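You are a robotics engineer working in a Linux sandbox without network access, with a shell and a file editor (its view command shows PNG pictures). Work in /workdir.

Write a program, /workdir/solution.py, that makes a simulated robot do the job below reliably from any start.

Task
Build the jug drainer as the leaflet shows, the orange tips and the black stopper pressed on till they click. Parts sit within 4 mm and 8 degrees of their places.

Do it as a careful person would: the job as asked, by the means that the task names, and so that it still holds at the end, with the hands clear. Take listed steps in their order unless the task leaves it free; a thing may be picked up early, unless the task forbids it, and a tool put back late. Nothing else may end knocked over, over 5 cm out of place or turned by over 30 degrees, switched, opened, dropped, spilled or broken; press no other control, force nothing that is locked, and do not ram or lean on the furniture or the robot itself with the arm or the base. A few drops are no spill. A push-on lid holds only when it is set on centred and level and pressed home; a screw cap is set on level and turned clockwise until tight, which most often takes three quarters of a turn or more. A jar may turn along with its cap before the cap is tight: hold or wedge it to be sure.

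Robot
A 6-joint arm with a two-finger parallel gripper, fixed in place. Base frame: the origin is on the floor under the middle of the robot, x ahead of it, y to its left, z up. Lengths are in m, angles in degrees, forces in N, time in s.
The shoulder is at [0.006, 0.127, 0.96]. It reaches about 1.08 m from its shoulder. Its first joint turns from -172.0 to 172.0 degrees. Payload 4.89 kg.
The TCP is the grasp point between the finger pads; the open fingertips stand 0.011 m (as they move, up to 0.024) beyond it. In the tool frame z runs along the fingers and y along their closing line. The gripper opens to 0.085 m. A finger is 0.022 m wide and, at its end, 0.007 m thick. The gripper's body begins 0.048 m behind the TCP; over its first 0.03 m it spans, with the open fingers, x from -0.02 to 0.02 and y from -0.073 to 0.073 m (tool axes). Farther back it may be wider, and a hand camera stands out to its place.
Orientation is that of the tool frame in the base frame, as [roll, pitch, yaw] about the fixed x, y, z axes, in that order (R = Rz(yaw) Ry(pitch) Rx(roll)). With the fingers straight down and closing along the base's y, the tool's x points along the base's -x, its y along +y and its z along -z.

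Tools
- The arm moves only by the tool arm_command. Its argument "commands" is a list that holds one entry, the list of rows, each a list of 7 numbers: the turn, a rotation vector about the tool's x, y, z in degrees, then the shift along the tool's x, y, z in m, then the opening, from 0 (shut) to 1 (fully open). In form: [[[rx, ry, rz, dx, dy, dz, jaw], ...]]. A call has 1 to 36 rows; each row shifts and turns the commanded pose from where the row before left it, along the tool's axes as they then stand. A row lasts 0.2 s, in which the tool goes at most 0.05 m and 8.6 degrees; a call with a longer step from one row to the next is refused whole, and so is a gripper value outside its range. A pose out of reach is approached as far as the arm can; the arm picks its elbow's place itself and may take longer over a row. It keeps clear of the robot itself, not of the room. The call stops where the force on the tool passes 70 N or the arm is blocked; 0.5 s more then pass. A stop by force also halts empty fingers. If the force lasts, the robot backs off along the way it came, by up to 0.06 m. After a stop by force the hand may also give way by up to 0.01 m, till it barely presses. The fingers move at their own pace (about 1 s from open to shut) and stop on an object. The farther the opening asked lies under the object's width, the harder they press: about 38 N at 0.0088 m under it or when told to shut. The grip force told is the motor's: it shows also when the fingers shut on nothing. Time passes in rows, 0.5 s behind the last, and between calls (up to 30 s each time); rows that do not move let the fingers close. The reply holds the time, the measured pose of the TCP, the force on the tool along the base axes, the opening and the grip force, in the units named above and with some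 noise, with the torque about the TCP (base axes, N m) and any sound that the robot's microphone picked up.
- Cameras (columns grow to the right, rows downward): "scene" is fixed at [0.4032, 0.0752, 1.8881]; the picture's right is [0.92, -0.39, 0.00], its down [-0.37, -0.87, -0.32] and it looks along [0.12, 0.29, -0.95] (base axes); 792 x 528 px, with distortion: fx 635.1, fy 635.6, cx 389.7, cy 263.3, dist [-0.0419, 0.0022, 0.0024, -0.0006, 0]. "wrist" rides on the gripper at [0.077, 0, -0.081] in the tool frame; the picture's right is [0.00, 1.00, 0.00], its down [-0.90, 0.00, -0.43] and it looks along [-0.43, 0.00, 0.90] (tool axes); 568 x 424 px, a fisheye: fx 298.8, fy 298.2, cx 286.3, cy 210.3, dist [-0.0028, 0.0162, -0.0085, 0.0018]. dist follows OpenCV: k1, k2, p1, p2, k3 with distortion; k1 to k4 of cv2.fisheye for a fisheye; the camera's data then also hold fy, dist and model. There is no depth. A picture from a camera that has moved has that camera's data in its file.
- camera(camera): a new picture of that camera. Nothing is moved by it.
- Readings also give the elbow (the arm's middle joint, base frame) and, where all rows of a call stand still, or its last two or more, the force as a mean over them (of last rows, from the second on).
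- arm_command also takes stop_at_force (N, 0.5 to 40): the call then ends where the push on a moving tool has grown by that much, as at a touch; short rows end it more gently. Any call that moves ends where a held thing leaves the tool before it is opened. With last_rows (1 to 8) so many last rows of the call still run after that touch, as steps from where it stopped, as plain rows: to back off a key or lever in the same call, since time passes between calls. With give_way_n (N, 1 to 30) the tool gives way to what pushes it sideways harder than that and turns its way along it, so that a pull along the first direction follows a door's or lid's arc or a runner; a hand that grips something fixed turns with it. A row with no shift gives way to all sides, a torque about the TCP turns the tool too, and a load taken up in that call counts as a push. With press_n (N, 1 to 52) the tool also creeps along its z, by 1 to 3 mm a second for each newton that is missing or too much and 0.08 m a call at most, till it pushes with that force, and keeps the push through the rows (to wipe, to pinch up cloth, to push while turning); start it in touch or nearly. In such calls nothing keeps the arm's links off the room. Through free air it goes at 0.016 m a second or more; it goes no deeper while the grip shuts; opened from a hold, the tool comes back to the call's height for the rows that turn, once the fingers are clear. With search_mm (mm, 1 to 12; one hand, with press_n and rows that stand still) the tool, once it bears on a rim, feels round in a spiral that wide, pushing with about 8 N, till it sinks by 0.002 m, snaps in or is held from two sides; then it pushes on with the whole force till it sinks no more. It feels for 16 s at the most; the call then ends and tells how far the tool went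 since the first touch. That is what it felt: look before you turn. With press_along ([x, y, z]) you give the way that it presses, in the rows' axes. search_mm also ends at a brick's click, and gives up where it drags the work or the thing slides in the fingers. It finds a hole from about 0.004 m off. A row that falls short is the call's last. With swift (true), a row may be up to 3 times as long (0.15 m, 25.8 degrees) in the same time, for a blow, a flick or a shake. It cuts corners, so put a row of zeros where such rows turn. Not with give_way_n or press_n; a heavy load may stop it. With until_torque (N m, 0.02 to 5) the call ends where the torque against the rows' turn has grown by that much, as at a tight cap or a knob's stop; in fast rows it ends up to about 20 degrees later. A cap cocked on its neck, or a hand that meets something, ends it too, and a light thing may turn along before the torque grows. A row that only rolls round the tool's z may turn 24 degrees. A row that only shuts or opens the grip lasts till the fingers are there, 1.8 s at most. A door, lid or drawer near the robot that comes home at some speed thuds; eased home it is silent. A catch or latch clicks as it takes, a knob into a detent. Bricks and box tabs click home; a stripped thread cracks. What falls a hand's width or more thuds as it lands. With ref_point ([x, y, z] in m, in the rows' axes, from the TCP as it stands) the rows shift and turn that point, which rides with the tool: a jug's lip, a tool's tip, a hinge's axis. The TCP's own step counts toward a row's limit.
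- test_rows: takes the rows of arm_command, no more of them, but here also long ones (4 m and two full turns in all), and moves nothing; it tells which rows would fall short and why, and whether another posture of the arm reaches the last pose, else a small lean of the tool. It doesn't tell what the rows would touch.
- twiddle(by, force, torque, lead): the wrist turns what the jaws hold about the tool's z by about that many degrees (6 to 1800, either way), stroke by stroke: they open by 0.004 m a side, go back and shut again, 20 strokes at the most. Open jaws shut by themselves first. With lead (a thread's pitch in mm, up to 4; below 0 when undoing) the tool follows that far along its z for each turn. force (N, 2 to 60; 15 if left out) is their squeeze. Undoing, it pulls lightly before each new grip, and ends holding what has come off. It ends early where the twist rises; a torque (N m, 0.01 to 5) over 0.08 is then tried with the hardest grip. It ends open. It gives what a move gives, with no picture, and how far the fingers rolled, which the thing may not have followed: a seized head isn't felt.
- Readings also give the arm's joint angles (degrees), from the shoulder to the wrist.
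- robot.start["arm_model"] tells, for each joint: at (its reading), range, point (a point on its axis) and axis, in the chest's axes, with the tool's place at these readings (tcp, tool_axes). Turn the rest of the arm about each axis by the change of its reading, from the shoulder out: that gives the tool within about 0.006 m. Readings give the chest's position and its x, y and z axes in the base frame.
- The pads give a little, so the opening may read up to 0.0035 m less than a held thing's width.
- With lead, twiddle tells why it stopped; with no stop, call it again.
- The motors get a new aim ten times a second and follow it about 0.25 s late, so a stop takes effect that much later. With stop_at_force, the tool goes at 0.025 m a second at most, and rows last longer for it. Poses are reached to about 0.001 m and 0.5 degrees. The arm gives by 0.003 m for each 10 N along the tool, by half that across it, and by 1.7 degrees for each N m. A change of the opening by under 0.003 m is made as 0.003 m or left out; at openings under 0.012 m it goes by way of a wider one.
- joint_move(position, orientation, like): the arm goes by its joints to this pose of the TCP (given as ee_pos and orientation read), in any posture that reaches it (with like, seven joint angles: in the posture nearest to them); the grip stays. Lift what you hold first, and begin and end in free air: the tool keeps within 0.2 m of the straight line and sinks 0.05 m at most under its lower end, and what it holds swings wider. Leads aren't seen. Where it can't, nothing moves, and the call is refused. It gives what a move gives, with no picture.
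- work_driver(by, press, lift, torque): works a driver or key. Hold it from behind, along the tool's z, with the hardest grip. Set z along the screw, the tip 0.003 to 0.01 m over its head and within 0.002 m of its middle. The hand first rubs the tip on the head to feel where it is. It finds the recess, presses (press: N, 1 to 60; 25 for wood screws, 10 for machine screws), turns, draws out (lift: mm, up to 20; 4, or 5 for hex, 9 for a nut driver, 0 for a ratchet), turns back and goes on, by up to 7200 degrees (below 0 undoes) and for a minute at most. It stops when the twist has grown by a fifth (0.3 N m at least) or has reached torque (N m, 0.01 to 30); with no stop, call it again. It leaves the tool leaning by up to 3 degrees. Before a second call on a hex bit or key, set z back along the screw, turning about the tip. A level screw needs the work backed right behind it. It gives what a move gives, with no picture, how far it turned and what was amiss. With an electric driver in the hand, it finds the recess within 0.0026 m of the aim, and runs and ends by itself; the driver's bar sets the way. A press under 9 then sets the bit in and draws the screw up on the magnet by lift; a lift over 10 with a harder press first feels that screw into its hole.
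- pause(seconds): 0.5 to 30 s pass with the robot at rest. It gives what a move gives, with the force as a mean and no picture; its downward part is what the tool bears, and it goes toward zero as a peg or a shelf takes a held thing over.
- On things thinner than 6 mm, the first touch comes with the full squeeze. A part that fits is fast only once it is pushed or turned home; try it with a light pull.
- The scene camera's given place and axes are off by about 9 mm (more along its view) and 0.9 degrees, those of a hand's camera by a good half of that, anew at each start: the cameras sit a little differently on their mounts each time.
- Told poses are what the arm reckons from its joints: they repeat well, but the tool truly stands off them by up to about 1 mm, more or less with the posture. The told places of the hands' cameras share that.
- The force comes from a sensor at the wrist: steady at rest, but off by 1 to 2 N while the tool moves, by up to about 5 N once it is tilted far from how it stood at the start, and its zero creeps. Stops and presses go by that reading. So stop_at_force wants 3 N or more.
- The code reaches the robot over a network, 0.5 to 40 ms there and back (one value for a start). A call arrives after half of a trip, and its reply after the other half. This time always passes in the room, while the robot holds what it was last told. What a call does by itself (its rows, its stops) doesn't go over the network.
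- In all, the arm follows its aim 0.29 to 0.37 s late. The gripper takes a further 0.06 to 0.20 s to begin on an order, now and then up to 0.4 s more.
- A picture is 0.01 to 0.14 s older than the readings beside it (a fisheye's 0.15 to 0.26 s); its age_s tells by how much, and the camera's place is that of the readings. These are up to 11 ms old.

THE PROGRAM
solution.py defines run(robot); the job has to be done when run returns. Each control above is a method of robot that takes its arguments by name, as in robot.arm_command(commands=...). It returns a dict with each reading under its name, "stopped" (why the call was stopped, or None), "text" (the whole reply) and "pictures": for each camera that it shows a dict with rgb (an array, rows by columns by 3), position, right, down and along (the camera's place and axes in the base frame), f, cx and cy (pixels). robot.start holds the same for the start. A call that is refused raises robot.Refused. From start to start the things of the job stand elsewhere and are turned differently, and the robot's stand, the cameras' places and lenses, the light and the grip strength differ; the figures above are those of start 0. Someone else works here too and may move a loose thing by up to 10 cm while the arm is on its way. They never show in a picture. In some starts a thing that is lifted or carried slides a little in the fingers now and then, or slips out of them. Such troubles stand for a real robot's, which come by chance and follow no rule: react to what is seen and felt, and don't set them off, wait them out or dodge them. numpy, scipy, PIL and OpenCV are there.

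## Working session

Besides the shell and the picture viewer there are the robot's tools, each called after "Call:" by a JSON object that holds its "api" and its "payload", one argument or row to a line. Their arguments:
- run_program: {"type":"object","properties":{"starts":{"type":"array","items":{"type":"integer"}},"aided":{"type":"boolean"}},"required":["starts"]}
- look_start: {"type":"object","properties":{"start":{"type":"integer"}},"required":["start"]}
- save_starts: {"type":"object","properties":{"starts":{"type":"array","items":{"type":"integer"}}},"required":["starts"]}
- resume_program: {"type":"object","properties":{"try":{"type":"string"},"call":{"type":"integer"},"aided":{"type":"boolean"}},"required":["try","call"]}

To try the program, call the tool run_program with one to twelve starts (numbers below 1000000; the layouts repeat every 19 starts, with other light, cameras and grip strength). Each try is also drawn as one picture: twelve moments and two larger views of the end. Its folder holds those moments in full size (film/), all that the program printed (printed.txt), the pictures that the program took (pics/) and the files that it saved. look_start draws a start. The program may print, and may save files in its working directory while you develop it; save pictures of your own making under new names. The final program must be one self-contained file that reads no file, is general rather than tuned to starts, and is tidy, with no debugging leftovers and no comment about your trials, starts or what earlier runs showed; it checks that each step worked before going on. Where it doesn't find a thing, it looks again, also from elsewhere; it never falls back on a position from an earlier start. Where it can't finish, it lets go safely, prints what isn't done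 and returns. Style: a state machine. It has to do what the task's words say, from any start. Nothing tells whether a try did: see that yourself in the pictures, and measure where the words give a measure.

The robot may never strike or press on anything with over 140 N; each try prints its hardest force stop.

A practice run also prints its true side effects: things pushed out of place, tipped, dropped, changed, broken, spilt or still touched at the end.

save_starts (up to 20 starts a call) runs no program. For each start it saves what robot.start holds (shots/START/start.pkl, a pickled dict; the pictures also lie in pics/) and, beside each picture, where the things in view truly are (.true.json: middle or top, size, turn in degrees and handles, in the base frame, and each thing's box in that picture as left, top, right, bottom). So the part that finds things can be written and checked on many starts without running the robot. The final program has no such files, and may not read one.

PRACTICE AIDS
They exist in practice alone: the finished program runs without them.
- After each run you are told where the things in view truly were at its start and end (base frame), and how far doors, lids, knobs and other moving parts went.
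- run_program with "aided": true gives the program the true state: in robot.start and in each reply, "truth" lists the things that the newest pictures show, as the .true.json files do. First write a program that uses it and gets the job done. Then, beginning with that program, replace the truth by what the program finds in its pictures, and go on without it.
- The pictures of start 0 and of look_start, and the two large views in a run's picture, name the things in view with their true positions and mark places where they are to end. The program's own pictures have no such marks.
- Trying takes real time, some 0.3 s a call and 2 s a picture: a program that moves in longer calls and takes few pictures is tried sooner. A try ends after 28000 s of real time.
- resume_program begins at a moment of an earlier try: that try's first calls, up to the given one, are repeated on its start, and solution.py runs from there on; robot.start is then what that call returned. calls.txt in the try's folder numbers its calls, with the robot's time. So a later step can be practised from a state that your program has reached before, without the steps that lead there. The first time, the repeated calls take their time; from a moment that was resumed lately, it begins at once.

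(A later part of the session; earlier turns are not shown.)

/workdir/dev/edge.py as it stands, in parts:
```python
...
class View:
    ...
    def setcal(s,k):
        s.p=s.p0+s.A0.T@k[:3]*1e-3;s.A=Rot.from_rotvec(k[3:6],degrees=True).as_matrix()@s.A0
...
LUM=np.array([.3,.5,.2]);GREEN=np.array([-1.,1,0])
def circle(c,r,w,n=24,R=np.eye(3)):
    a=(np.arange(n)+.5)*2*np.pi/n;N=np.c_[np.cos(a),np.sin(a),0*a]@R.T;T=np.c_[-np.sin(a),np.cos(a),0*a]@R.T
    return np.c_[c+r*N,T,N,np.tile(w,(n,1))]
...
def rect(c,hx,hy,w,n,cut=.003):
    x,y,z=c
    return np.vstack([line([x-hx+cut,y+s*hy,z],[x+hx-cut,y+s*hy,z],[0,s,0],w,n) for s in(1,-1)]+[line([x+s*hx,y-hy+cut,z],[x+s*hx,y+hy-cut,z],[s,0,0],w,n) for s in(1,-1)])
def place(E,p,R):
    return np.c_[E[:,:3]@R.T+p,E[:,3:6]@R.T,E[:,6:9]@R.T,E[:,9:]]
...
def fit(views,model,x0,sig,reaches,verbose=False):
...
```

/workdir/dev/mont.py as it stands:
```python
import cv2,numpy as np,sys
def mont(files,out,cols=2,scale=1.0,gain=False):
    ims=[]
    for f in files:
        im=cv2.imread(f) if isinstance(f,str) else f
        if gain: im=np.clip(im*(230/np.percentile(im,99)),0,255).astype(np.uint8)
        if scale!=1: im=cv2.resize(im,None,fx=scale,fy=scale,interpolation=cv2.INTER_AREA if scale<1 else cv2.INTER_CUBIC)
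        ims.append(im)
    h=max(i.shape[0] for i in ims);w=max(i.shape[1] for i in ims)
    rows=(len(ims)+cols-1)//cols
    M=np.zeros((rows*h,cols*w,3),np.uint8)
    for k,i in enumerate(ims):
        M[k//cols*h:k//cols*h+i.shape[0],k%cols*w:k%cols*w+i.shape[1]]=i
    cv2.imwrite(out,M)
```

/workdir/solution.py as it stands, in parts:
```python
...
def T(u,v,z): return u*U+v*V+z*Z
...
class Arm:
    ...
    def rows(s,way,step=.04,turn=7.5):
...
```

```bash
cd /workdir; cat > dev/aided.py <<'E'
import time
def unit(v): return v/np.linalg.norm(v)
def rz(a): return Rot.from_euler('z',a,degrees=True).as_matrix()
def down(head,lean=0,side=0):
    return (Rot.from_euler('xyz',[180,0,180+head],degrees=True)*Rot.from_euler('yx',[-lean,side],degrees=True)).as_matrix()
def tiplen(g): return .0243-(.05715-np.sqrt(.05715**2-(g/2-.0058)**2))
LOG=[];OUT=[]
def say(*a): OUT.append(' '.join(str(x) for x in a))
class Arm:
    def __init__(s,robot):
        s.r=robot;s.truth={};s.take(robot.start);s.ap,s.aR=s.p,s.R;s.jaw=1.
    def take(s,o):
        s.o=o;s.p=np.array(o['ee_pos']);s.R=Rot.from_euler('xyz',o['orientation'],degrees=True).as_matrix();s.gap=o['finger_gap']
        if 'sound' in o['text']: say('   SOUND',[l for l in o['text'].split('\n') if 'sound' in l],[k for k in o if 'sound' in k])
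    def go(s,*way,step=.04,**k):
        p,R=s.ap,s.aR;rows=[]
        for w in way:
            q,Q=w if isinstance(w,tuple) else (w,R)
            rv=Rot.from_matrix(R.T@Q).as_rotvec(degrees=True)
            n=int(max(1,np.ceil(np.linalg.norm(q-p)/step),np.ceil(np.linalg.norm(rv)/7.5)));d=(q-p)/n
            for i in range(n):
                rows.append([float(x) for x in(*(rv/n),*(R.T@d),s.jaw)]);R=R@Rot.from_rotvec(rv/n,degrees=True).as_matrix()
            p=q
        for i in range(0,len(rows),36):
            s.take(s.r.arm_command(commands=[rows[i:i+36]],**k))
            if s.o['stopped']:
                if 'as much as' not in s.o['stopped']: say('   STOP',s.o['stopped'],s.o['clock'],s.p)
                s.ap=s.p;s.aR=s.R if Rot.from_matrix(s.aR.T@s.R).magnitude()>.012 else s.aR
                return s.o['stopped']
        s.ap,s.aR=p,R
        if np.linalg.norm(s.p-p)>.0015: say('   off',(s.p-p)*1e3,s.o['ft_force']);s.ap=s.p
        else: s.ap=p+.25*(s.p-p)
    def grip(s,gap):
        s.jaw=gap/.085;s.take(s.r.arm_command(commands=[[[0,0,0,0,0,0,s.jaw]]*2]))
    def press(s,n,rows=8,**k):
        s.take(s.r.arm_command(commands=[[[0,0,0,0,0,0,s.jaw]]*rows],press_n=n,press_along=[float(x) for x in s.aR.T@-Z],**k));s.ap=s.p
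        say('   press',n,s.p,s.o['ft_force'],s.o['stopped'],[l for l in s.o['text'].split('\n') if l.split(':')[0] not in s.o])
    def pic(s,tag):
        o=s.r.camera(camera='wrist');c=o['pictures']['wrist'];s.truth=o.get('truth')
        LOG.append(dict(tag=tag,p=s.p,R=s.R,gap=s.gap,cam=c,truth=s.truth,clock=s.o['clock']));return View(LOG[-1])
    def aim(s,target,dist,head,lean=0,side=0):
        R=down(head,lean,side);c=np.array(target)-dist*(R@np.array([-.43,0,.903]))
        return c-R@np.array([.077,0,-.081]),R
def base_edges():
    E=[]
    for k in(-1,0,1):
        E+=[circle([k*.118,.045,.044],.0081,LUM),circle([k*.118,.045,.044],.0138,-LUM)]
        for j in(-1,1):
            c=[-.118+k*.037,-.054+j*.026,.0356];E+=[circle(c,.0032,LUM,12),circle(c,.0073,-LUM,12)]
    E+=[circle([-.012,-.054,.0207],.0198,GREEN,36),circle([-.012,-.054,.0277],.0287,-LUM,36),circle([-.012,-.054,.0277],.0245,LUM,36)]
    E+=[rect([.076,-.054,.0342],.0307,.0307,-LUM,8,.005),rect([.076,-.054,.0342],.0264,.0264,LUM,8),circle([.148,-.054,.030],.0041,-LUM,16)]
    return np.vstack(E)
def run(robot):
    try: job(robot)
    finally:
        pickle.dump(LOG,open('log.pkl','wb'));open('o.txt','w').write('\n'.join(OUT))
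def job(robot):
    a=Arm(robot);TR=robot.start['truth'];TR=TR['things'] if isinstance(TR,dict) else TR
    def things(n,src=None):
        src=TR if src is None else src
        src=src['things'] if isinstance(src,dict) else src
        return sorted([t for t in src if t['name']==n],key=lambda t:t['centre'][0]-t['centre'][1])
    b=things('jug drainer base')[0];B=np.array([*b['centre'][:2],.71]);yaw=b['yaw'];H=yaw+90
    a.go(np.r_[a.p[:2],1.05]);vs=[]
    for h,l,s in[(0,-10,0),(70,-10,0),(-70,-10,0),(0,10,0),(0,-15,20)]:
        a.go(a.aim(B+.02*Z-.02*rz(H)[:,0],.26,H+h,l,s));vs.append(a.pic('cal'))
    E=base_edges()
    def model(x,v): v.setcal(x[:6]);return place(E,B+x[6:9]*1e-3,rz(yaw+x[9]))
    x=fit(vs,model,np.zeros(10),[5]*3+[1]*3+[1,1,1,.5],[10,7,5,4,3,2,2]);say('cal',x);cal=x[:6];B=B+x[6:9]*1e-3;yaw+=x[9];H=yaw+90
    LOG[0]['cal']=x;LOG[0]['base']=(B,yaw)
    def onbase(x,y,z): return B+rz(yaw)@np.array([x,y,z])*1e-3
    def travel(p,R,z):
        a.go(np.r_[a.ap[:2],max(z,a.ap[2])],(np.r_[p[:2],max(z,p[2])],R),p)
    def move(name,G,R,width,opening,lift,P,Q,hover,z,press=0,z2=None):
        say(name,a.o['clock'])
        a.jaw=opening/.085;travel(G+.06*Z,R,z);a.pic(name+' pre')
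        a.go(G+.012*Z,step=.02);r=a.go(G,step=.004,stop_at_force=6);a.pic(name+' at');a.grip(0)
        say('   gap',a.gap,r and 'BLOCKED',a.o['ft_force'],a.o['grip_force']);a.pic(name+' shut')
        if a.go(G+lift*Z,step=.015): a.pic(name+' lost');return
        a.pic(name+' lifted');say('   lifted',a.gap,a.o['ft_force'])
        z=z2 or z
        m=np.r_[(a.ap[:2]*.8+.2*P[:2]),z]
        if a.go(m,(np.r_[P[:2],max(z,P[2]+hover+.01)],Q),P+(hover+.01)*Z): a.pic(name+' lost');return
        a.pic(name+' hover');a.go(P+hover*Z,step=.005)
        r=a.go(P-.004*Z,step=.002,stop_at_force=5);say('   down',(a.p-P)*1e3,r and 'touch',a.o['ft_force'])
        if a.p[2]-P[2]>.004 and not press:
            a.press(10,search_mm=4);say('   searched',(a.p-P)*1e3)
        if press: a.press(press,12);say('   pressed',(a.p-P)*1e3)
        a.pic(name+' seated');a.grip(opening);a.go(a.ap+.06*Z,step=.02);a.pic(name+' after')
    a.go((onbase(-370,-60,290),down(H)));a.pic('left');a.go((onbase(-330,-100,250),down(H,10)));a.pic('left')
    for k,t in enumerate(things('jug post')[::-1]):
        G=np.array(t['centre'])+.03*Z;h=t['yaw']+180
        move('post',G,down(h,25),.016,.04,.04,onbase(118*(1-k),45,20+105),down(H,25),.028,.93,z2=1.01 if k>2 else .9)
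    for k,t in enumerate(things('splash collar')[::-1]):
        G=np.array(t['centre'])+(-.005+.0015+tiplen(.05))*Z;h=t['yaw']+180
        P=onbase(118*(1-k),45,170-42)
        move('collar',G,down(h),.052,.068,.03,P,down(H),.067,.93)
    for k,t in enumerate(things('post tip')[::-1]):
        G=np.array(t['centre'])+(-.011+.002+tiplen(.024))*Z;h=t['yaw']+180
        move('tip',G,down(h),.024,.045,.03,onbase(118*(1-k),45,160+26),down(H),.014,.93,press=30)
    a.go((onbase(330,-60,290),down(H)));a.pic('right');a.go((onbase(440,-60,250),down(H)));a.pic('right');T2=a.truth
    for k,t in enumerate(things('lid hoop')):
        G=np.array([*t['centre'][:2],.804+.012]);h=t['yaw']-90
        move('hoop',G,down(h),.012,.028,.03,onbase(-155+37*k,-54,20+85+12),down(H),.02,.93,z2=.9)
    for t in things('drain stopper',T2) or things('drain stopper'):
        say(t);G=np.array(t['centre'])+(-.009+.004+tiplen(.022))*Z
        move('stopper',G,down(H),.022,.045,.03,onbase(148,-54,20+28),down(H),.014,.93,press=30,z2=.87)
    t=things('drain disc')[0];G=np.array(t['centre'])+(-.003+tiplen(.01))*Z
    move('disc',G,down(H),.01,.035,.03,onbase(-12,-54,20+34),down(H),.014,.87)
    t=things('spoon holder')[0];G=np.array(t['centre'])+.035*Z;h=t['yaw']
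    move('holder',G,down(h+90),.052,.072,.03,onbase(76,-54,20+70),down(H),.02,.93,z2=.87)
    t=things('holder divider')[0];G=np.array(t['centre'])+.05*Z;h=t['yaw']-90
    move('divider',G,down(h),.004,.025,.03,onbase(76,-54,20+3+95),down(H),.072,.93,z2=.92)
    a.go(a.aim(B+.05*Z,.35,H,0));a.pic('end')
E
cat dev/edge.py dev/aided.py > solution.py
```

```text
(no output)
```

Call:
{"api": "run_program", "payload": {
  "starts": [6],
  "aided": true
}}

```text
start 6: the program ran to its end; ended at 373 s after 280 calls; force stops 0; side effects: none; picture: runs/007_start6/film.png
truly, at the start (base frame, m): jug drainer base middle [0.418, 0.493, 0.732], turned -44.0 degrees; jug post middle [0.138, 0.86, 0.794], turned -135.0 degrees; splash collar middle [0.089, 0.81, 0.724], turned -135.0 degrees; lid hoop middle [0.629, 0.191, 0.764], turned 135.0 degrees; jug post middle [0.2, 0.8, 0.794], turned -135.0 degrees; splash collar middle [0.15, 0.75, 0.724], turned -135.0 degrees; lid hoop middle [0.587, 0.233, 0.764], turned 135.0 degrees; jug post middle [0.261, 0.74, 0.794], turned -135.0 degrees; splash collar middle [0.212, 0.69, 0.724], turned -135.0 degrees; lid hoop middle [0.544, 0.276, 0.764], turned 135.0 degrees; drain disc middle [0.687, 0.116, 0.732], turned -168.0 degrees; spoon holder middle [0.628, 0.342, 0.754], turned 45.0 degrees; holder divider middle [0.692, 0.278, 0.764], turned 135.0 degrees; post tip middle [0.037, 0.757, 0.73], turned -135.0 degrees; post tip middle [0.099, 0.697, 0.73], turned -135.0 degrees; post tip middle [0.16, 0.637, 0.73], turned -135.0 degrees
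truly, at the end (base frame, m): jug drainer base middle [0.418, 0.493, 0.732], turned -44.0 degrees; jug post middle [0.365, 0.607, 0.805], turned -134.0 degrees; splash collar middle [0.365, 0.607, 0.759], turned -134.0 degrees; lid hoop middle [0.321, 0.512, 0.776], turned 136.0 degrees; jug post middle [0.45, 0.525, 0.805], turned -118.0 degrees; splash collar middle [0.45, 0.525, 0.759], turned -134.0 degrees; lid hoop middle [0.296, 0.536, 0.775], turned 136.0 degrees; jug post middle [0.535, 0.443, 0.805], turned -134.0 degrees; splash collar middle [0.535, 0.442, 0.759], turned -134.0 degrees; lid hoop middle [0.269, 0.561, 0.775], turned 136.0 degrees; drain disc middle [0.373, 0.462, 0.743], turned -167.0 degrees; spoon holder middle [0.436, 0.4, 0.765], turned -44.0 degrees; holder divider middle [0.436, 0.4, 0.779], turned 136.0 degrees; post tip middle [0.365, 0.607, 0.881], turned -134.0 degrees; post tip middle [0.45, 0.525, 0.881], turned -134.0 degrees; post tip middle [0.535, 0.443, 0.881], turned -134.0 degrees
```

```bash
cd /workdir; cat runs/007_start6/o.txt | cut -c1-220
```

```text
cal [ 5.85 -4.19 -3.89 -0.11  0.04  0.04  0.51 -1.05 -1.33 -0.38]
post 19.4
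   gap 0.016 None [-1.9, -0.6, 2.0] 34.6
   lifted 0.016 [-2.0, -0.5, 1.0]
   down [-0.42  0.31  1.03] touch [-1.8, 1.2, 2.8]
post 39.7
   gap 0.016 None [-2.2, -0.1, 2.3] 34.8
   lifted 0.0156 [-1.3, -0.7, 1.3]
   off [-0.28 -1.32  0.73] [-1.8, -0.5, 2.2]
   down [0.32 0.88 8.83] touch [-1.8, -0.2, 2.8]
   press 10 [0.45 0.52 0.84] [-2.3, 4.1, 9.8] None []
   searched [ 0.22 -0.32  7.73]
   off [-0.4 -1.7 -4.2] [-1.9, -0.6, 1.2]
post 77.0
   gap 0.016 None [-2.0, -1.0, 2.3] 35.2
   lifted 0.016 [-2.0, -0.4, 1.2]
   down [-0.04 -0.04  0.53] touch [-2.0, -0.4, 2.7]
collar 97.5
   gap 0.052 None [0.6, -0.3, 0.5] 34.2
   lifted 0.052 [1.0, 0.1, -0.4]
   off [0.78 1.01 0.83] [0.5, 0.0, 0.0]
   down [ 0.08  0.61 -4.47] None [0.3, -0.2, 3.3]
   off [ 0.06  0.26 -1.65] [0.7, -0.4, -0.7]
collar 122.3
   off [-1.5  -1.9  -0.38] [0.4, 0.3, 0.9]
   gap 0.052 None [0.5, -0.2, 0.9] 34.5
   lifted 0.052 [0.3, -0.4, -0.5]
   off [0.72 1.58 0.93] [0.0, -0.1, 0.7]
   down [-0.28 -0.32 -4.67] None [0.5, 0.2, 2.8]
collar 148.3
   off [-1.2  -1.1  -1.18] [0.6, 0.0, 0.1]
   gap 0.052 None [-0.1, -0.7, 0.9] 33.6
   lifted 0.052 [0.2, 0.0, -0.2]
   off [1.86 1.06 0.73] [0.3, -0.1, 0.4]
   down [-0.94  0.36 -4.37] None [0.3, -0.3, 1.2]
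tip 173.4
   off [-0.6  -1.   -1.16] [0.1, 0.0, 0.7]
   gap 0.0204 None [0.2, -0.1, 0.8] 35.2
   lifted 0.0204 [0.5, 0.0, -0.4]
   off [1.18 1.81 0.43] [0.4, 0.1, 0.7]
   down [0.38 1.41 8.13] touch [0.4, -0.2, 0.5]
   press 30 [0.54 0.44 0.89] [0.4, -0.4, 25.3] None []
   pressed [ 0.98  2.11 -7.37]
   off [ -1.2  -1.4 -12.1] [0.6, 0.0, -0.1]
tip 195.6
   off [-0.8  -1.9  -1.26] [-0.1, -0.4, 0.2]
   gap 0.0204 None [-0.2, 0.0, 1.5] 34.7
   lifted 0.0204 [-0.1, -0.1, -0.8]
   off [0.02 1.58 0.63] [0.2, -0.3, 0.3]
   down [ 0.42 -0.02  7.73] touch [-0.1, 0.0, -0.1]
   press 30 [0.45 0.52 0.89] [0.5, 0.3, 25.4] None []
   pressed [ 1.62  0.68 -6.77]
   off [ -1.5  -1.3 -12.4] [0.4, -0.4, -0.4]
tip 218.7
   off [-1.   -1.8  -1.16] [0.3, -0.3, 0.0]
   gap 0.0204 None [0.1, 0.0, 1.2] 35.2
   lifted 0.0204 [0.2, 0.2, -0.4]
   off [1.66 1.16 0.33] [0.0, -0.2, 0.2]
   down [-0.34  0.56  7.73] touch [0.2, 0.1, -0.1]
   press 30 [0.37 0.61 0.89] [0.8, -0.1, 25.5] None []
   pressed [ 1.06  1.86 -7.27]
   off [ -1.8  -1.6 -12.3] [-0.2, 0.0, -0.3]
   off [2.58 0.82 0.93] [0.0, 0.1, -0.1]
hoop 247.2
   gap 0.0116 None [0.2, -0.1, 0.5] 34.9
   lifted 0.0116 [0.5, 0.1, -0.9]
   off [-1.85 -1.26 -0.87] [0.7, 0.3, -0.1]
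   down [-0.55 -0.16  1.13] touch [0.4, 0.4, 0.9]
hoop 267.0
   off [2.  1.3 0.3] [-0.2, 0.1, 0.4]
   gap 0.0116 None [0.0, -0.4, 0.0] 34.5
   lifted 0.0116 [0.4, 0.0, -1.1]
   off [-1.8  -0.98 -0.97] [0.3, -0.3, -0.5]
   down [ 0.5  -0.38  1.43] touch [-0.1, -0.3, 0.5]
hoop 287.0
   off [2.3 1.3 1. ] [0.1, -0.5, 0.2]
   gap 0.0116 None [-0.1, 0.0, 0.6] 34.7
   lifted 0.0116 [-0.2, -0.1, -1.0]
   off [-2.15 -1.6  -0.87] [-0.2, 0.0, 0.0]
   down [ 0.25 -0.3   0.53] touch [-0.2, -0.1, 0.9]
disc 307.0
   off [2.2  2.9  0.21] [0.0, -0.2, 0.3]
   gap 0.0116 None [0.2, -0.4, 0.2] 34.8
   lifted 0.0116 [-0.4, 0.1, -1.1]
   off [-1.87 -2.25 -0.77] [-0.3, 0.0, 0.1]
   down [0.53 0.15 1.33] touch [-0.1, -0.4, 0.9]
holder 327.4
   off [1.1 2.3 0.2] [-0.3, -0.5, -0.1]
   gap 0.052 None [-0.1, -0.2, 0.5] 34.1
   lifted 0.052 [-0.3, -0.6, -0.7]
   off [-0.37 -1.1  -1.17] [-0.5, 0.1, -0.5]
   down [ 0.13 -0.3   1.03] touch [0.4, -0.8, 0.2]
divider 348.1
   off [1.3 1.5 0.2] [-0.2, -0.3, -0.2]
   gap 0.0041 None [-0.7, 0.4, 0.0] 31.1
   lifted 0.0041 [-0.3, -0.1, -1.0]
   off [-1.67 -1.   -0.27] [-0.2, -0.6, -0.5]
   down [ 0.63 -0.5   2.53] touch [-0.1, -0.2, 0.5]
```

```bash
cd /workdir/dev; grep -v -E "s (arm_command|camera)$" ../runs/007_start6/calls.txt | head; cat > t.py <<'E'
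from edge import *
from mont import mont
L=pickle.load(open('../runs/007_start6/log.pkl','rb'))
g=lambda l:l['cam']['rgb'][90:380,144:424,::-1].copy()
seen={}
for l in L:
    seen.setdefault(l['tag'],l)
ims=[g(seen[n+' '+s]) for s in('pre','hover','after') for n in('post','collar','tip','hoop','disc','holder','divider')]
mont(ims,'../view/a.png',7,1,True)
print(L[-1]['truth'][0] if isinstance(L[-1]['truth'],list) else L[-1]['truth'].keys())
E
python3 t.py
```

```text
{'name': 'jug drainer base', 'centre': [0.418, 0.493, 0.732], 'size': [0.36, 0.2, 0.044], 'yaw': -44.0, 'tilt': 0, 'foot_top_z': [0.71, 0.754]}
```

View /workdir/view/a.png

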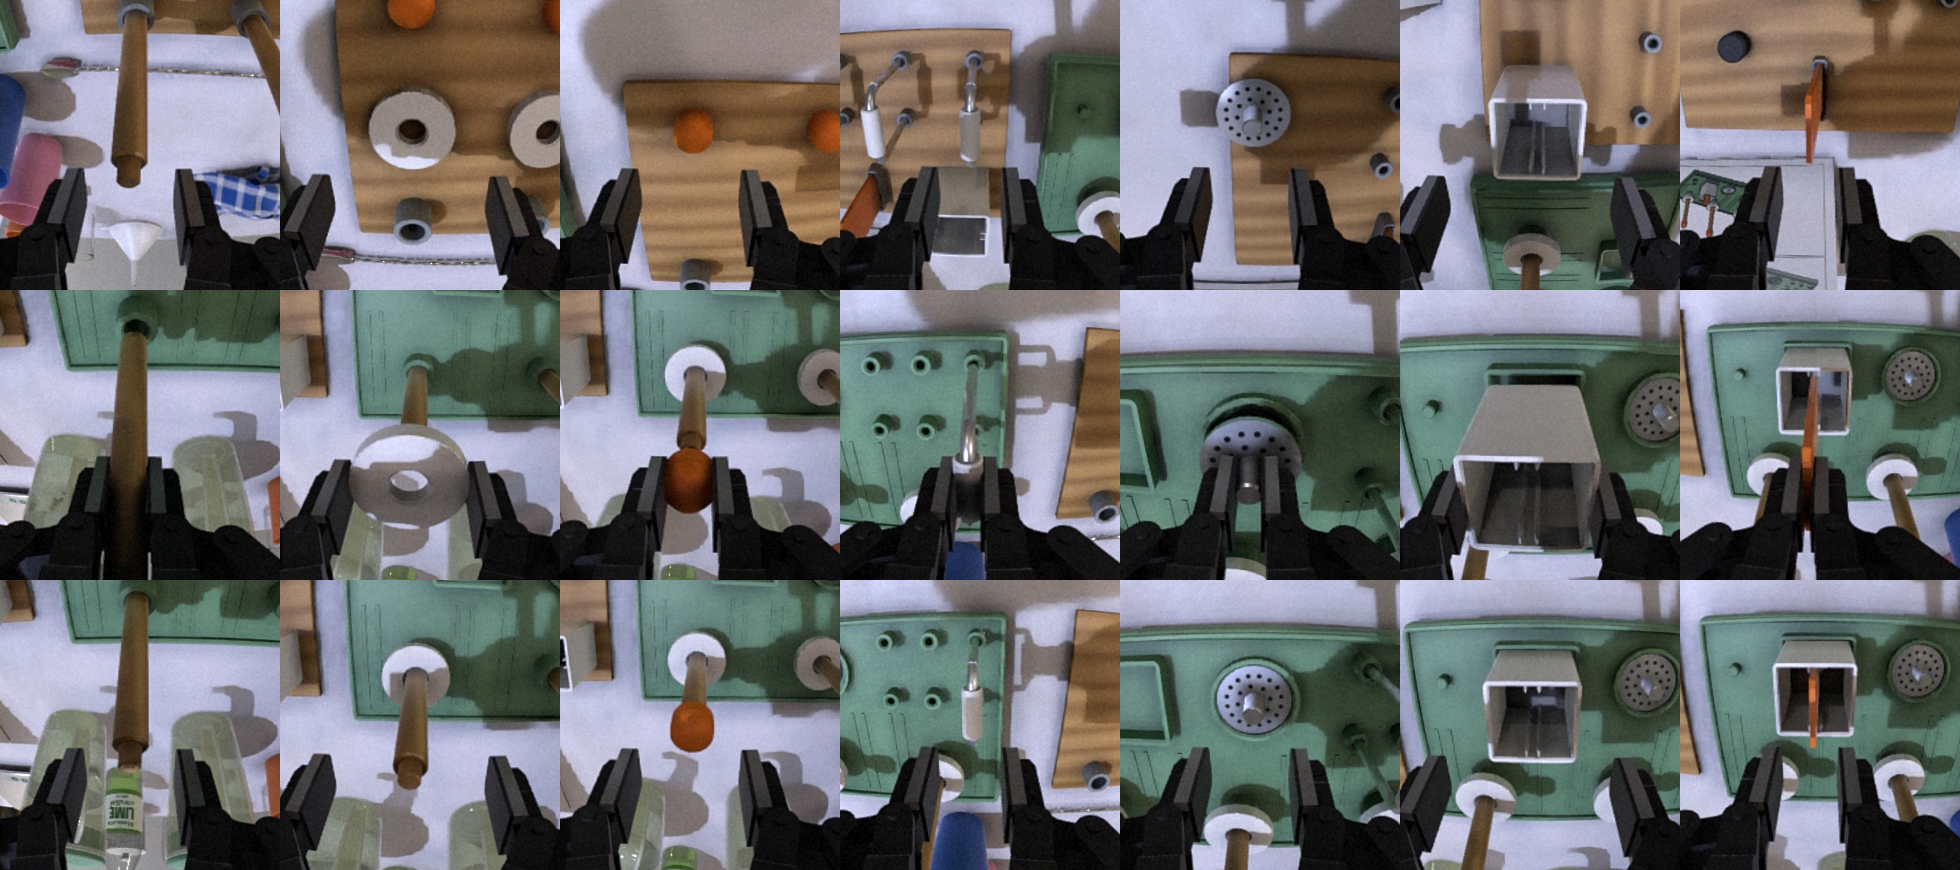

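```bash
cd /workdir; python3 - <<'E'
s=open('dev/aided.py').read()
s=s.replace("""        if 'sound' in o['text']: say('   SOUND',[l for l in o['text'].split('\\n') if 'sound' in l],[k for k in o if 'sound' in k])""",
"""        known=('stopped','text','clock','ee_pos','orientation','ft_force','moment','finger_gap','grip_force','joint angles','elbow','joints allow','chest','pictures','truth','arm_model')
        x={k:v for k,v in o.items() if not k.startswith(known)}
        y=[l for l in o['text'].split('\\n') if not l.startswith(known) and l.split(':')[0] not in x]
        if x or y: say('   EXTRA',o['clock'],x,y)""")
s=s.replace("""        for i in range(0,len(rows),36):""","""        if step>.01: rows+=[[0,0,0,0,0,0,s.jaw]]*2
        for i in range(0,len(rows),36):""")
s=s.replace("""        LOG.append(dict(tag=tag""","""        for t in s.truth: ALL.append(t)
        LOG.append(dict(tag=tag""").replace("LOG=[];OUT=[]","LOG=[];OUT=[];ALL=[]")
s=s.replace("""travel(G+.06*Z,R,z);a.pic(name+' pre')
        a.go(G+.012*Z,step=.02);r=a.go(G,step=.004,stop_at_force=6);a.pic(name+' at');a.grip(0)
        say('   gap',a.gap,r and 'BLOCKED',a.o['ft_force'],a.o['grip_force']);a.pic(name+' shut')
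        if a.go(G+lift*Z,step=.015): a.pic(name+' lost');return
        a.pic(name+' lifted');say('   lifted',a.gap,a.o['ft_force'])""","""travel(G+.06*Z,R,z);a.pic(name+' pre')
        c=[np.array(u['centre']) for u in a.truth if u['name']==t['name']]
        if c:
            d=min((u-t['centre'] for u in c),key=np.linalg.norm)
            if np.linalg.norm(d)>.0025: say('   MOVED',d);G=G+d;travel(G+.06*Z,R,.88);a.pic(name+' pre')
        a.go(G+.015*Z,step=.02);r=a.go(G,step=.004,stop_at_force=6);a.grip(0)
        if r: say('   BLOCKED',a.p-G)
        g=a.gap
        if a.go(G+lift*Z,step=.015): lost(name);return
        say('   gap',g,a.gap,a.o['grip_force'])""")
s=s.replace("""P+(hover+.01)*Z): a.pic(name+' lost');return""","""P+(hover+.01)*Z): lost(name);return""")
s=s.replace("""    def move(name""","""    def lost(name):
        a.pic(name+' lost');a.grip(.085);a.go(np.r_[a.ap[:2],.97]);a.pic(name+' lost');say('   LOST',[(u['centre'],u['tilt']) for u in a.truth if u['name']==t['name']])
    def move(name""")
s=s.replace("a.pic(name+' seated');","")
s=s.replace("a.press(press,12)","a.press(press,14)")
s=s.replace("""    for t in things('drain stopper',T2) or things('drain stopper'):""","""    a.go(np.r_[a.ap[:2],.95]);a.go((onbase(420,-60,220),down(H)));a.pic('right');a.go((onbase(540,-60,220),down(H)));a.pic('right')
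    for t in [u for u in ALL if u['name']=='drain stopper'][-1:]:""")
s=s.replace("a.go((onbase(440,-60,250),down(H)));a.pic('right');T2=a.truth","a.go((onbase(500,-60,290),down(H)));a.pic('right')")
s=s.replace("t=things('drain disc')[0]","t=([u for u in ALL if u['name']=='drain disc']or things('drain disc'))[-1]")
s=s.replace("a.go(np.r_[a.p[:2],1.05]);vs=[]","a.go(np.r_[a.p[:2],1.1]);a.pic('top');vs=[]")
s=s.replace("for h,l,s in[(0,-10,0),(70,-10,0),(-70,-10,0),(0,10,0),(0,-15,20)]:","for h,l,s in[(0,-25,0),(80,-5,15),(0,15,0),(-80,-5,-15)]:")
s=s.replace("a.go((onbase(-370,-60,290),down(H)));a.pic('left');a.go((onbase(-330,-100,250),down(H,10)));a.pic('left')","a.go((onbase(-300,-60,300),down(H)));a.pic('left');a.go((onbase(-400,-100,270),down(H,10)));a.pic('left')")
open('dev/aided.py','w').write(s)
E
cat dev/edge.py dev/aided.py > solution.py; python3 -m py_compile solution.py
```

```text
(no output)
```

Call:
{"api": "run_program", "payload": {
  "starts": [1,2,9,18],
  "aided": true
}}

```text
start 1: the program ran to its end; ended at 432 s after 236 calls; force stops 0; side effects: none; picture: runs/008_start1/film.png
truly, at the start (base frame, m): jug drainer base middle [0.455, 0.374, 0.732], turned -41.0 degrees; jug post middle [0.16, 0.736, 0.794], turned -132.0 degrees; splash collar middle [0.113, 0.685, 0.724], turned -132.0 degrees; lid hoop middle [0.665, 0.085, 0.764], turned 135.0 degrees; jug post middle [0.224, 0.679, 0.794], turned -132.0 degrees; splash collar middle [0.177, 0.627, 0.724], turned -132.0 degrees; lid hoop middle [0.622, 0.127, 0.764], turned 135.0 degrees; jug post middle [0.287, 0.621, 0.794], turned -132.0 degrees; splash collar middle [0.24, 0.569, 0.724], turned -132.0 degrees; lid hoop middle [0.58, 0.17,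 0.764], turned 135.0 degrees; drain disc middle [0.763, 0.02, 0.731], turned -134.0 degrees; spoon holder middle [0.663, 0.236, 0.754], turned 45.0 degrees; holder divider middle [0.727, 0.172, 0.764], turned 135.0 degrees; post tip middle [0.063, 0.63, 0.73], turned -132.0 degrees; post tip middle [0.127, 0.572, 0.73], turned -132.0 degrees; post tip middle [0.191, 0.514, 0.73], turned -132.0 degrees
truly, at the end (base frame, m): jug drainer base middle [0.455, 0.374, 0.732], turned -41.0 degrees; jug post middle [0.395, 0.485, 0.805], turned -131.0 degrees; splash collar middle [0.396, 0.485, 0.759], turned -141.0 degrees; lid hoop middle [0.356, 0.388, 0.776], turned 139.0 degrees; jug post middle [0.484, 0.408, 0.805], turned -131.0 degrees; splash collar middle [0.484, 0.407, 0.759], turned -131.0 degrees; lid hoop middle [0.33, 0.41, 0.775], turned 139.0 degrees; jug post middle [0.573, 0.33, 0.805], turned -129.0 degrees; splash collar middle [0.573, 0.33, 0.759], turned -131.0 degrees; lid hoop middle [0.301, 0.436, 0.776], turned 139.0 degrees; drain disc middle [0.775, 0.008, 0.728], turned -141.0 degrees; spoon holder middle [0.477, 0.283, 0.765], turned -41.0 degrees; holder divider middle [0.476, 0.283, 0.779], turned 139.0 degrees; post tip middle [0.395, 0.485, 0.881], turned -131.0 degrees; post tip middle [0.484, 0.408, 0.881], turned -131.0 degrees; post tip middle [0.573, 0.33, 0.881], turned -131.0 degrees

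start 2: the program ran to its end; ended at 428 s after 224 calls; force stops 0; side effects: none; picture: runs/008_start2/film.png
truly, at the start (base frame, m): jug drainer base middle [0.531, 0.514, 0.732], turned -46.0 degrees; jug post middle [0.221, 0.876, 0.794], turned -133.0 degrees; splash collar middle [0.174, 0.824, 0.724], turned -133.0 degrees; lid hoop middle [0.732, 0.214, 0.764], turned 132.0 degrees; jug post middle [0.285, 0.818, 0.794], turned -133.0 degrees; splash collar middle [0.237, 0.766, 0.724], turned -133.0 degrees; lid hoop middle [0.692, 0.258, 0.764], turned 132.0 degrees; jug post middle [0.348, 0.76, 0.794], turned -133.0 degrees; splash collar middle [0.301, 0.708, 0.724], turned -133.0 degrees; lid hoop middle [0.652, 0.302, 0.764], turned 132.0 degrees; drain disc middle [0.838, 0.151, 0.73], turned -108.0 degrees; spoon holder middle [0.738, 0.365, 0.754], turned 42.0 degrees; holder divider middle [0.799, 0.298, 0.764], turned 132.0 degrees; post tip middle [0.124, 0.77, 0.73], turned -133.0 degrees; post tip middle [0.187, 0.712, 0.73], turned -133.0 degrees; post tip middle [0.251, 0.654, 0.73], turned -133.0 degrees
truly, at the end (base frame, m): jug drainer base middle [0.531, 0.514, 0.732], turned -46.0 degrees; jug post middle [0.481, 0.63, 0.805], turned -135.0 degrees; splash collar middle [0.481, 0.63, 0.759], turned -136.0 degrees; lid hoop middle [0.438, 0.532, 0.775], turned 134.0 degrees; jug post middle [0.563, 0.545, 0.805], turned -135.0 degrees; splash collar middle [0.564, 0.546, 0.759], turned -135.0 degrees; lid hoop middle [0.408, 0.563, 0.775], turned 134.0 degrees; jug post middle [0.645, 0.461, 0.805], turned -135.0 degrees; splash collar middle [0.646, 0.461, 0.759], turned -136.0 degrees; lid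 hoop middle [0.384, 0.587, 0.775], turned 134.0 degrees; drain disc middle [0.468, 0.5, 0.743], turned -166.0 degrees; spoon holder middle [0.546, 0.421, 0.765], turned -46.0 degrees; holder divider middle [0.546, 0.421, 0.779], turned 134.0 degrees; post tip middle [0.481, 0.63, 0.881], turned -135.0 degrees; post tip middle [0.563, 0.545, 0.881], turned -135.0 degrees; post tip middle [0.645, 0.461, 0.881], turned -135.0 degrees

start 9: the program ran to its end; ended at 386 s after 223 calls; force stops 0; side effects: none; picture: runs/008_start9/film.png
truly, at the start (base frame, m): jug drainer base middle [0.502, 0.573, 0.732], turned -45.0 degrees; jug post middle [0.215, 0.912, 0.794], turned -137.0 degrees; splash collar middle [0.164, 0.864, 0.724], turned -137.0 degrees; lid hoop middle [0.692, 0.253, 0.764], turned 138.0 degrees; jug post middle [0.274, 0.85, 0.794], turned -137.0 degrees; splash collar middle [0.223, 0.802, 0.724], turned -137.0 degrees; lid hoop middle [0.647, 0.293, 0.764], turned 138.0 degrees; jug post middle [0.333, 0.787, 0.794], turned -137.0 degrees; splash collar middle [0.282, 0.739, 0.724], turned -137.0 degrees; lid hoop middle [0.603, 0.334, 0.764], turned 138.0 degrees; drain disc middle [0.937, 0.192, 0.723], turned -165.0 degrees; spoon holder middle [0.683, 0.404, 0.754], turned 48.0 degrees; holder divider middle [0.75, 0.343, 0.764], turned 138.0 degrees; post tip middle [0.11, 0.814, 0.73], turned -137.0 degrees; post tip middle [0.169, 0.751, 0.73], turned -137.0 degrees; post tip middle [0.228, 0.688, 0.73], turned -137.0 degrees
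truly, at the end (base frame, m): jug drainer base middle [0.502, 0.573, 0.732], turned -45.0 degrees; jug post middle [0.45, 0.688, 0.805], turned -135.0 degrees; splash collar middle [0.451, 0.688, 0.759], turned -135.0 degrees; lid hoop middle [0.406, 0.592, 0.775], turned 135.0 degrees; jug post middle [0.534, 0.605, 0.805], turned -135.0 degrees; splash collar middle [0.534, 0.605, 0.759], turned -134.0 degrees; lid hoop middle [0.381, 0.618, 0.775], turned 135.0 degrees; jug post middle [0.617, 0.521, 0.805], turned -135.0 degrees; splash collar middle [0.618, 0.522, 0.759], turned -135.0 degrees; lid hoop middle [0.354, 0.645, 0.775], turned 135.0 degrees; drain disc middle [0.456, 0.543, 0.743], turned -165.0 degrees; spoon holder middle [0.518, 0.481, 0.765], turned -45.0 degrees; holder divider middle [0.519, 0.481, 0.779], turned 136.0 degrees; post tip middle [0.45, 0.688, 0.881], turned -135.0 degrees; post tip middle [0.534, 0.605, 0.881], turned -135.0 degrees; post tip middle [0.617, 0.521, 0.881], turned -135.0 degrees

start 18: the program ran to its end; ended at 393 s after 226 calls; force stops 0; side effects: none; picture: runs/008_start18/film.png
truly, at the start (base frame, m): jug drainer base middle [0.557, 0.561, 0.732], turned -45.0 degrees; jug post middle [0.304, 0.913, 0.794], turned -142.0 degrees; splash collar middle [0.249, 0.87, 0.724], turned -142.0 degrees; lid hoop middle [0.781, 0.259, 0.764], turned 141.0 degrees; jug post middle [0.357, 0.845, 0.794], turned -142.0 degrees; splash collar middle [0.302, 0.802, 0.724], turned -142.0 degrees; lid hoop middle [0.735, 0.296, 0.764], turned 141.0 degrees; jug post middle [0.41, 0.778, 0.794], turned -142.0 degrees; splash collar middle [0.355, 0.734, 0.724], turned -142.0 degrees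; lid hoop middle [0.688, 0.334, 0.764], turned 141.0 degrees; drain disc middle [0.825, 0.178, 0.732], turned -3.0 degrees; spoon holder middle [0.764, 0.409, 0.754], turned 51.0 degrees; holder divider middle [0.834, 0.352, 0.764], turned 141.0 degrees; post tip middle [0.191, 0.824, 0.73], turned -142.0 degrees; post tip middle [0.244, 0.756, 0.73], turned -142.0 degrees; post tip middle [0.297, 0.689, 0.73], turned -142.0 degrees
truly, at the end (base frame, m): jug drainer base middle [0.557, 0.561, 0.732], turned -45.0 degrees; jug post middle [0.504, 0.675, 0.805], turned -134.0 degrees; splash collar middle [0.504, 0.675, 0.759], turned -134.0 degrees; lid hoop middle [0.461, 0.579, 0.775], turned 135.0 degrees; jug post middle [0.589, 0.593, 0.805], turned -135.0 degrees; splash collar middle [0.588, 0.593, 0.759], turned -134.0 degrees; lid hoop middle [0.434, 0.605, 0.775], turned 135.0 degrees; jug post middle [0.672, 0.51, 0.805], turned -138.0 degrees; splash collar middle [0.673, 0.511, 0.759], turned -152.0 degrees; lid hoop middle [0.408, 0.631, 0.775], turned 135.0 degrees; drain disc middle [0.51, 0.53, 0.743], turned -3.0 degrees; spoon holder middle [0.573, 0.469, 0.765], turned -44.0 degrees; holder divider middle [0.573, 0.469, 0.779], turned 135.0 degrees; post tip middle [0.504, 0.675, 0.881], turned -134.0 degrees; post tip middle [0.589, 0.593, 0.881], turned -135.0 degrees; post tip middle [0.672, 0.51, 0.881], turned -135.0 degrees
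```

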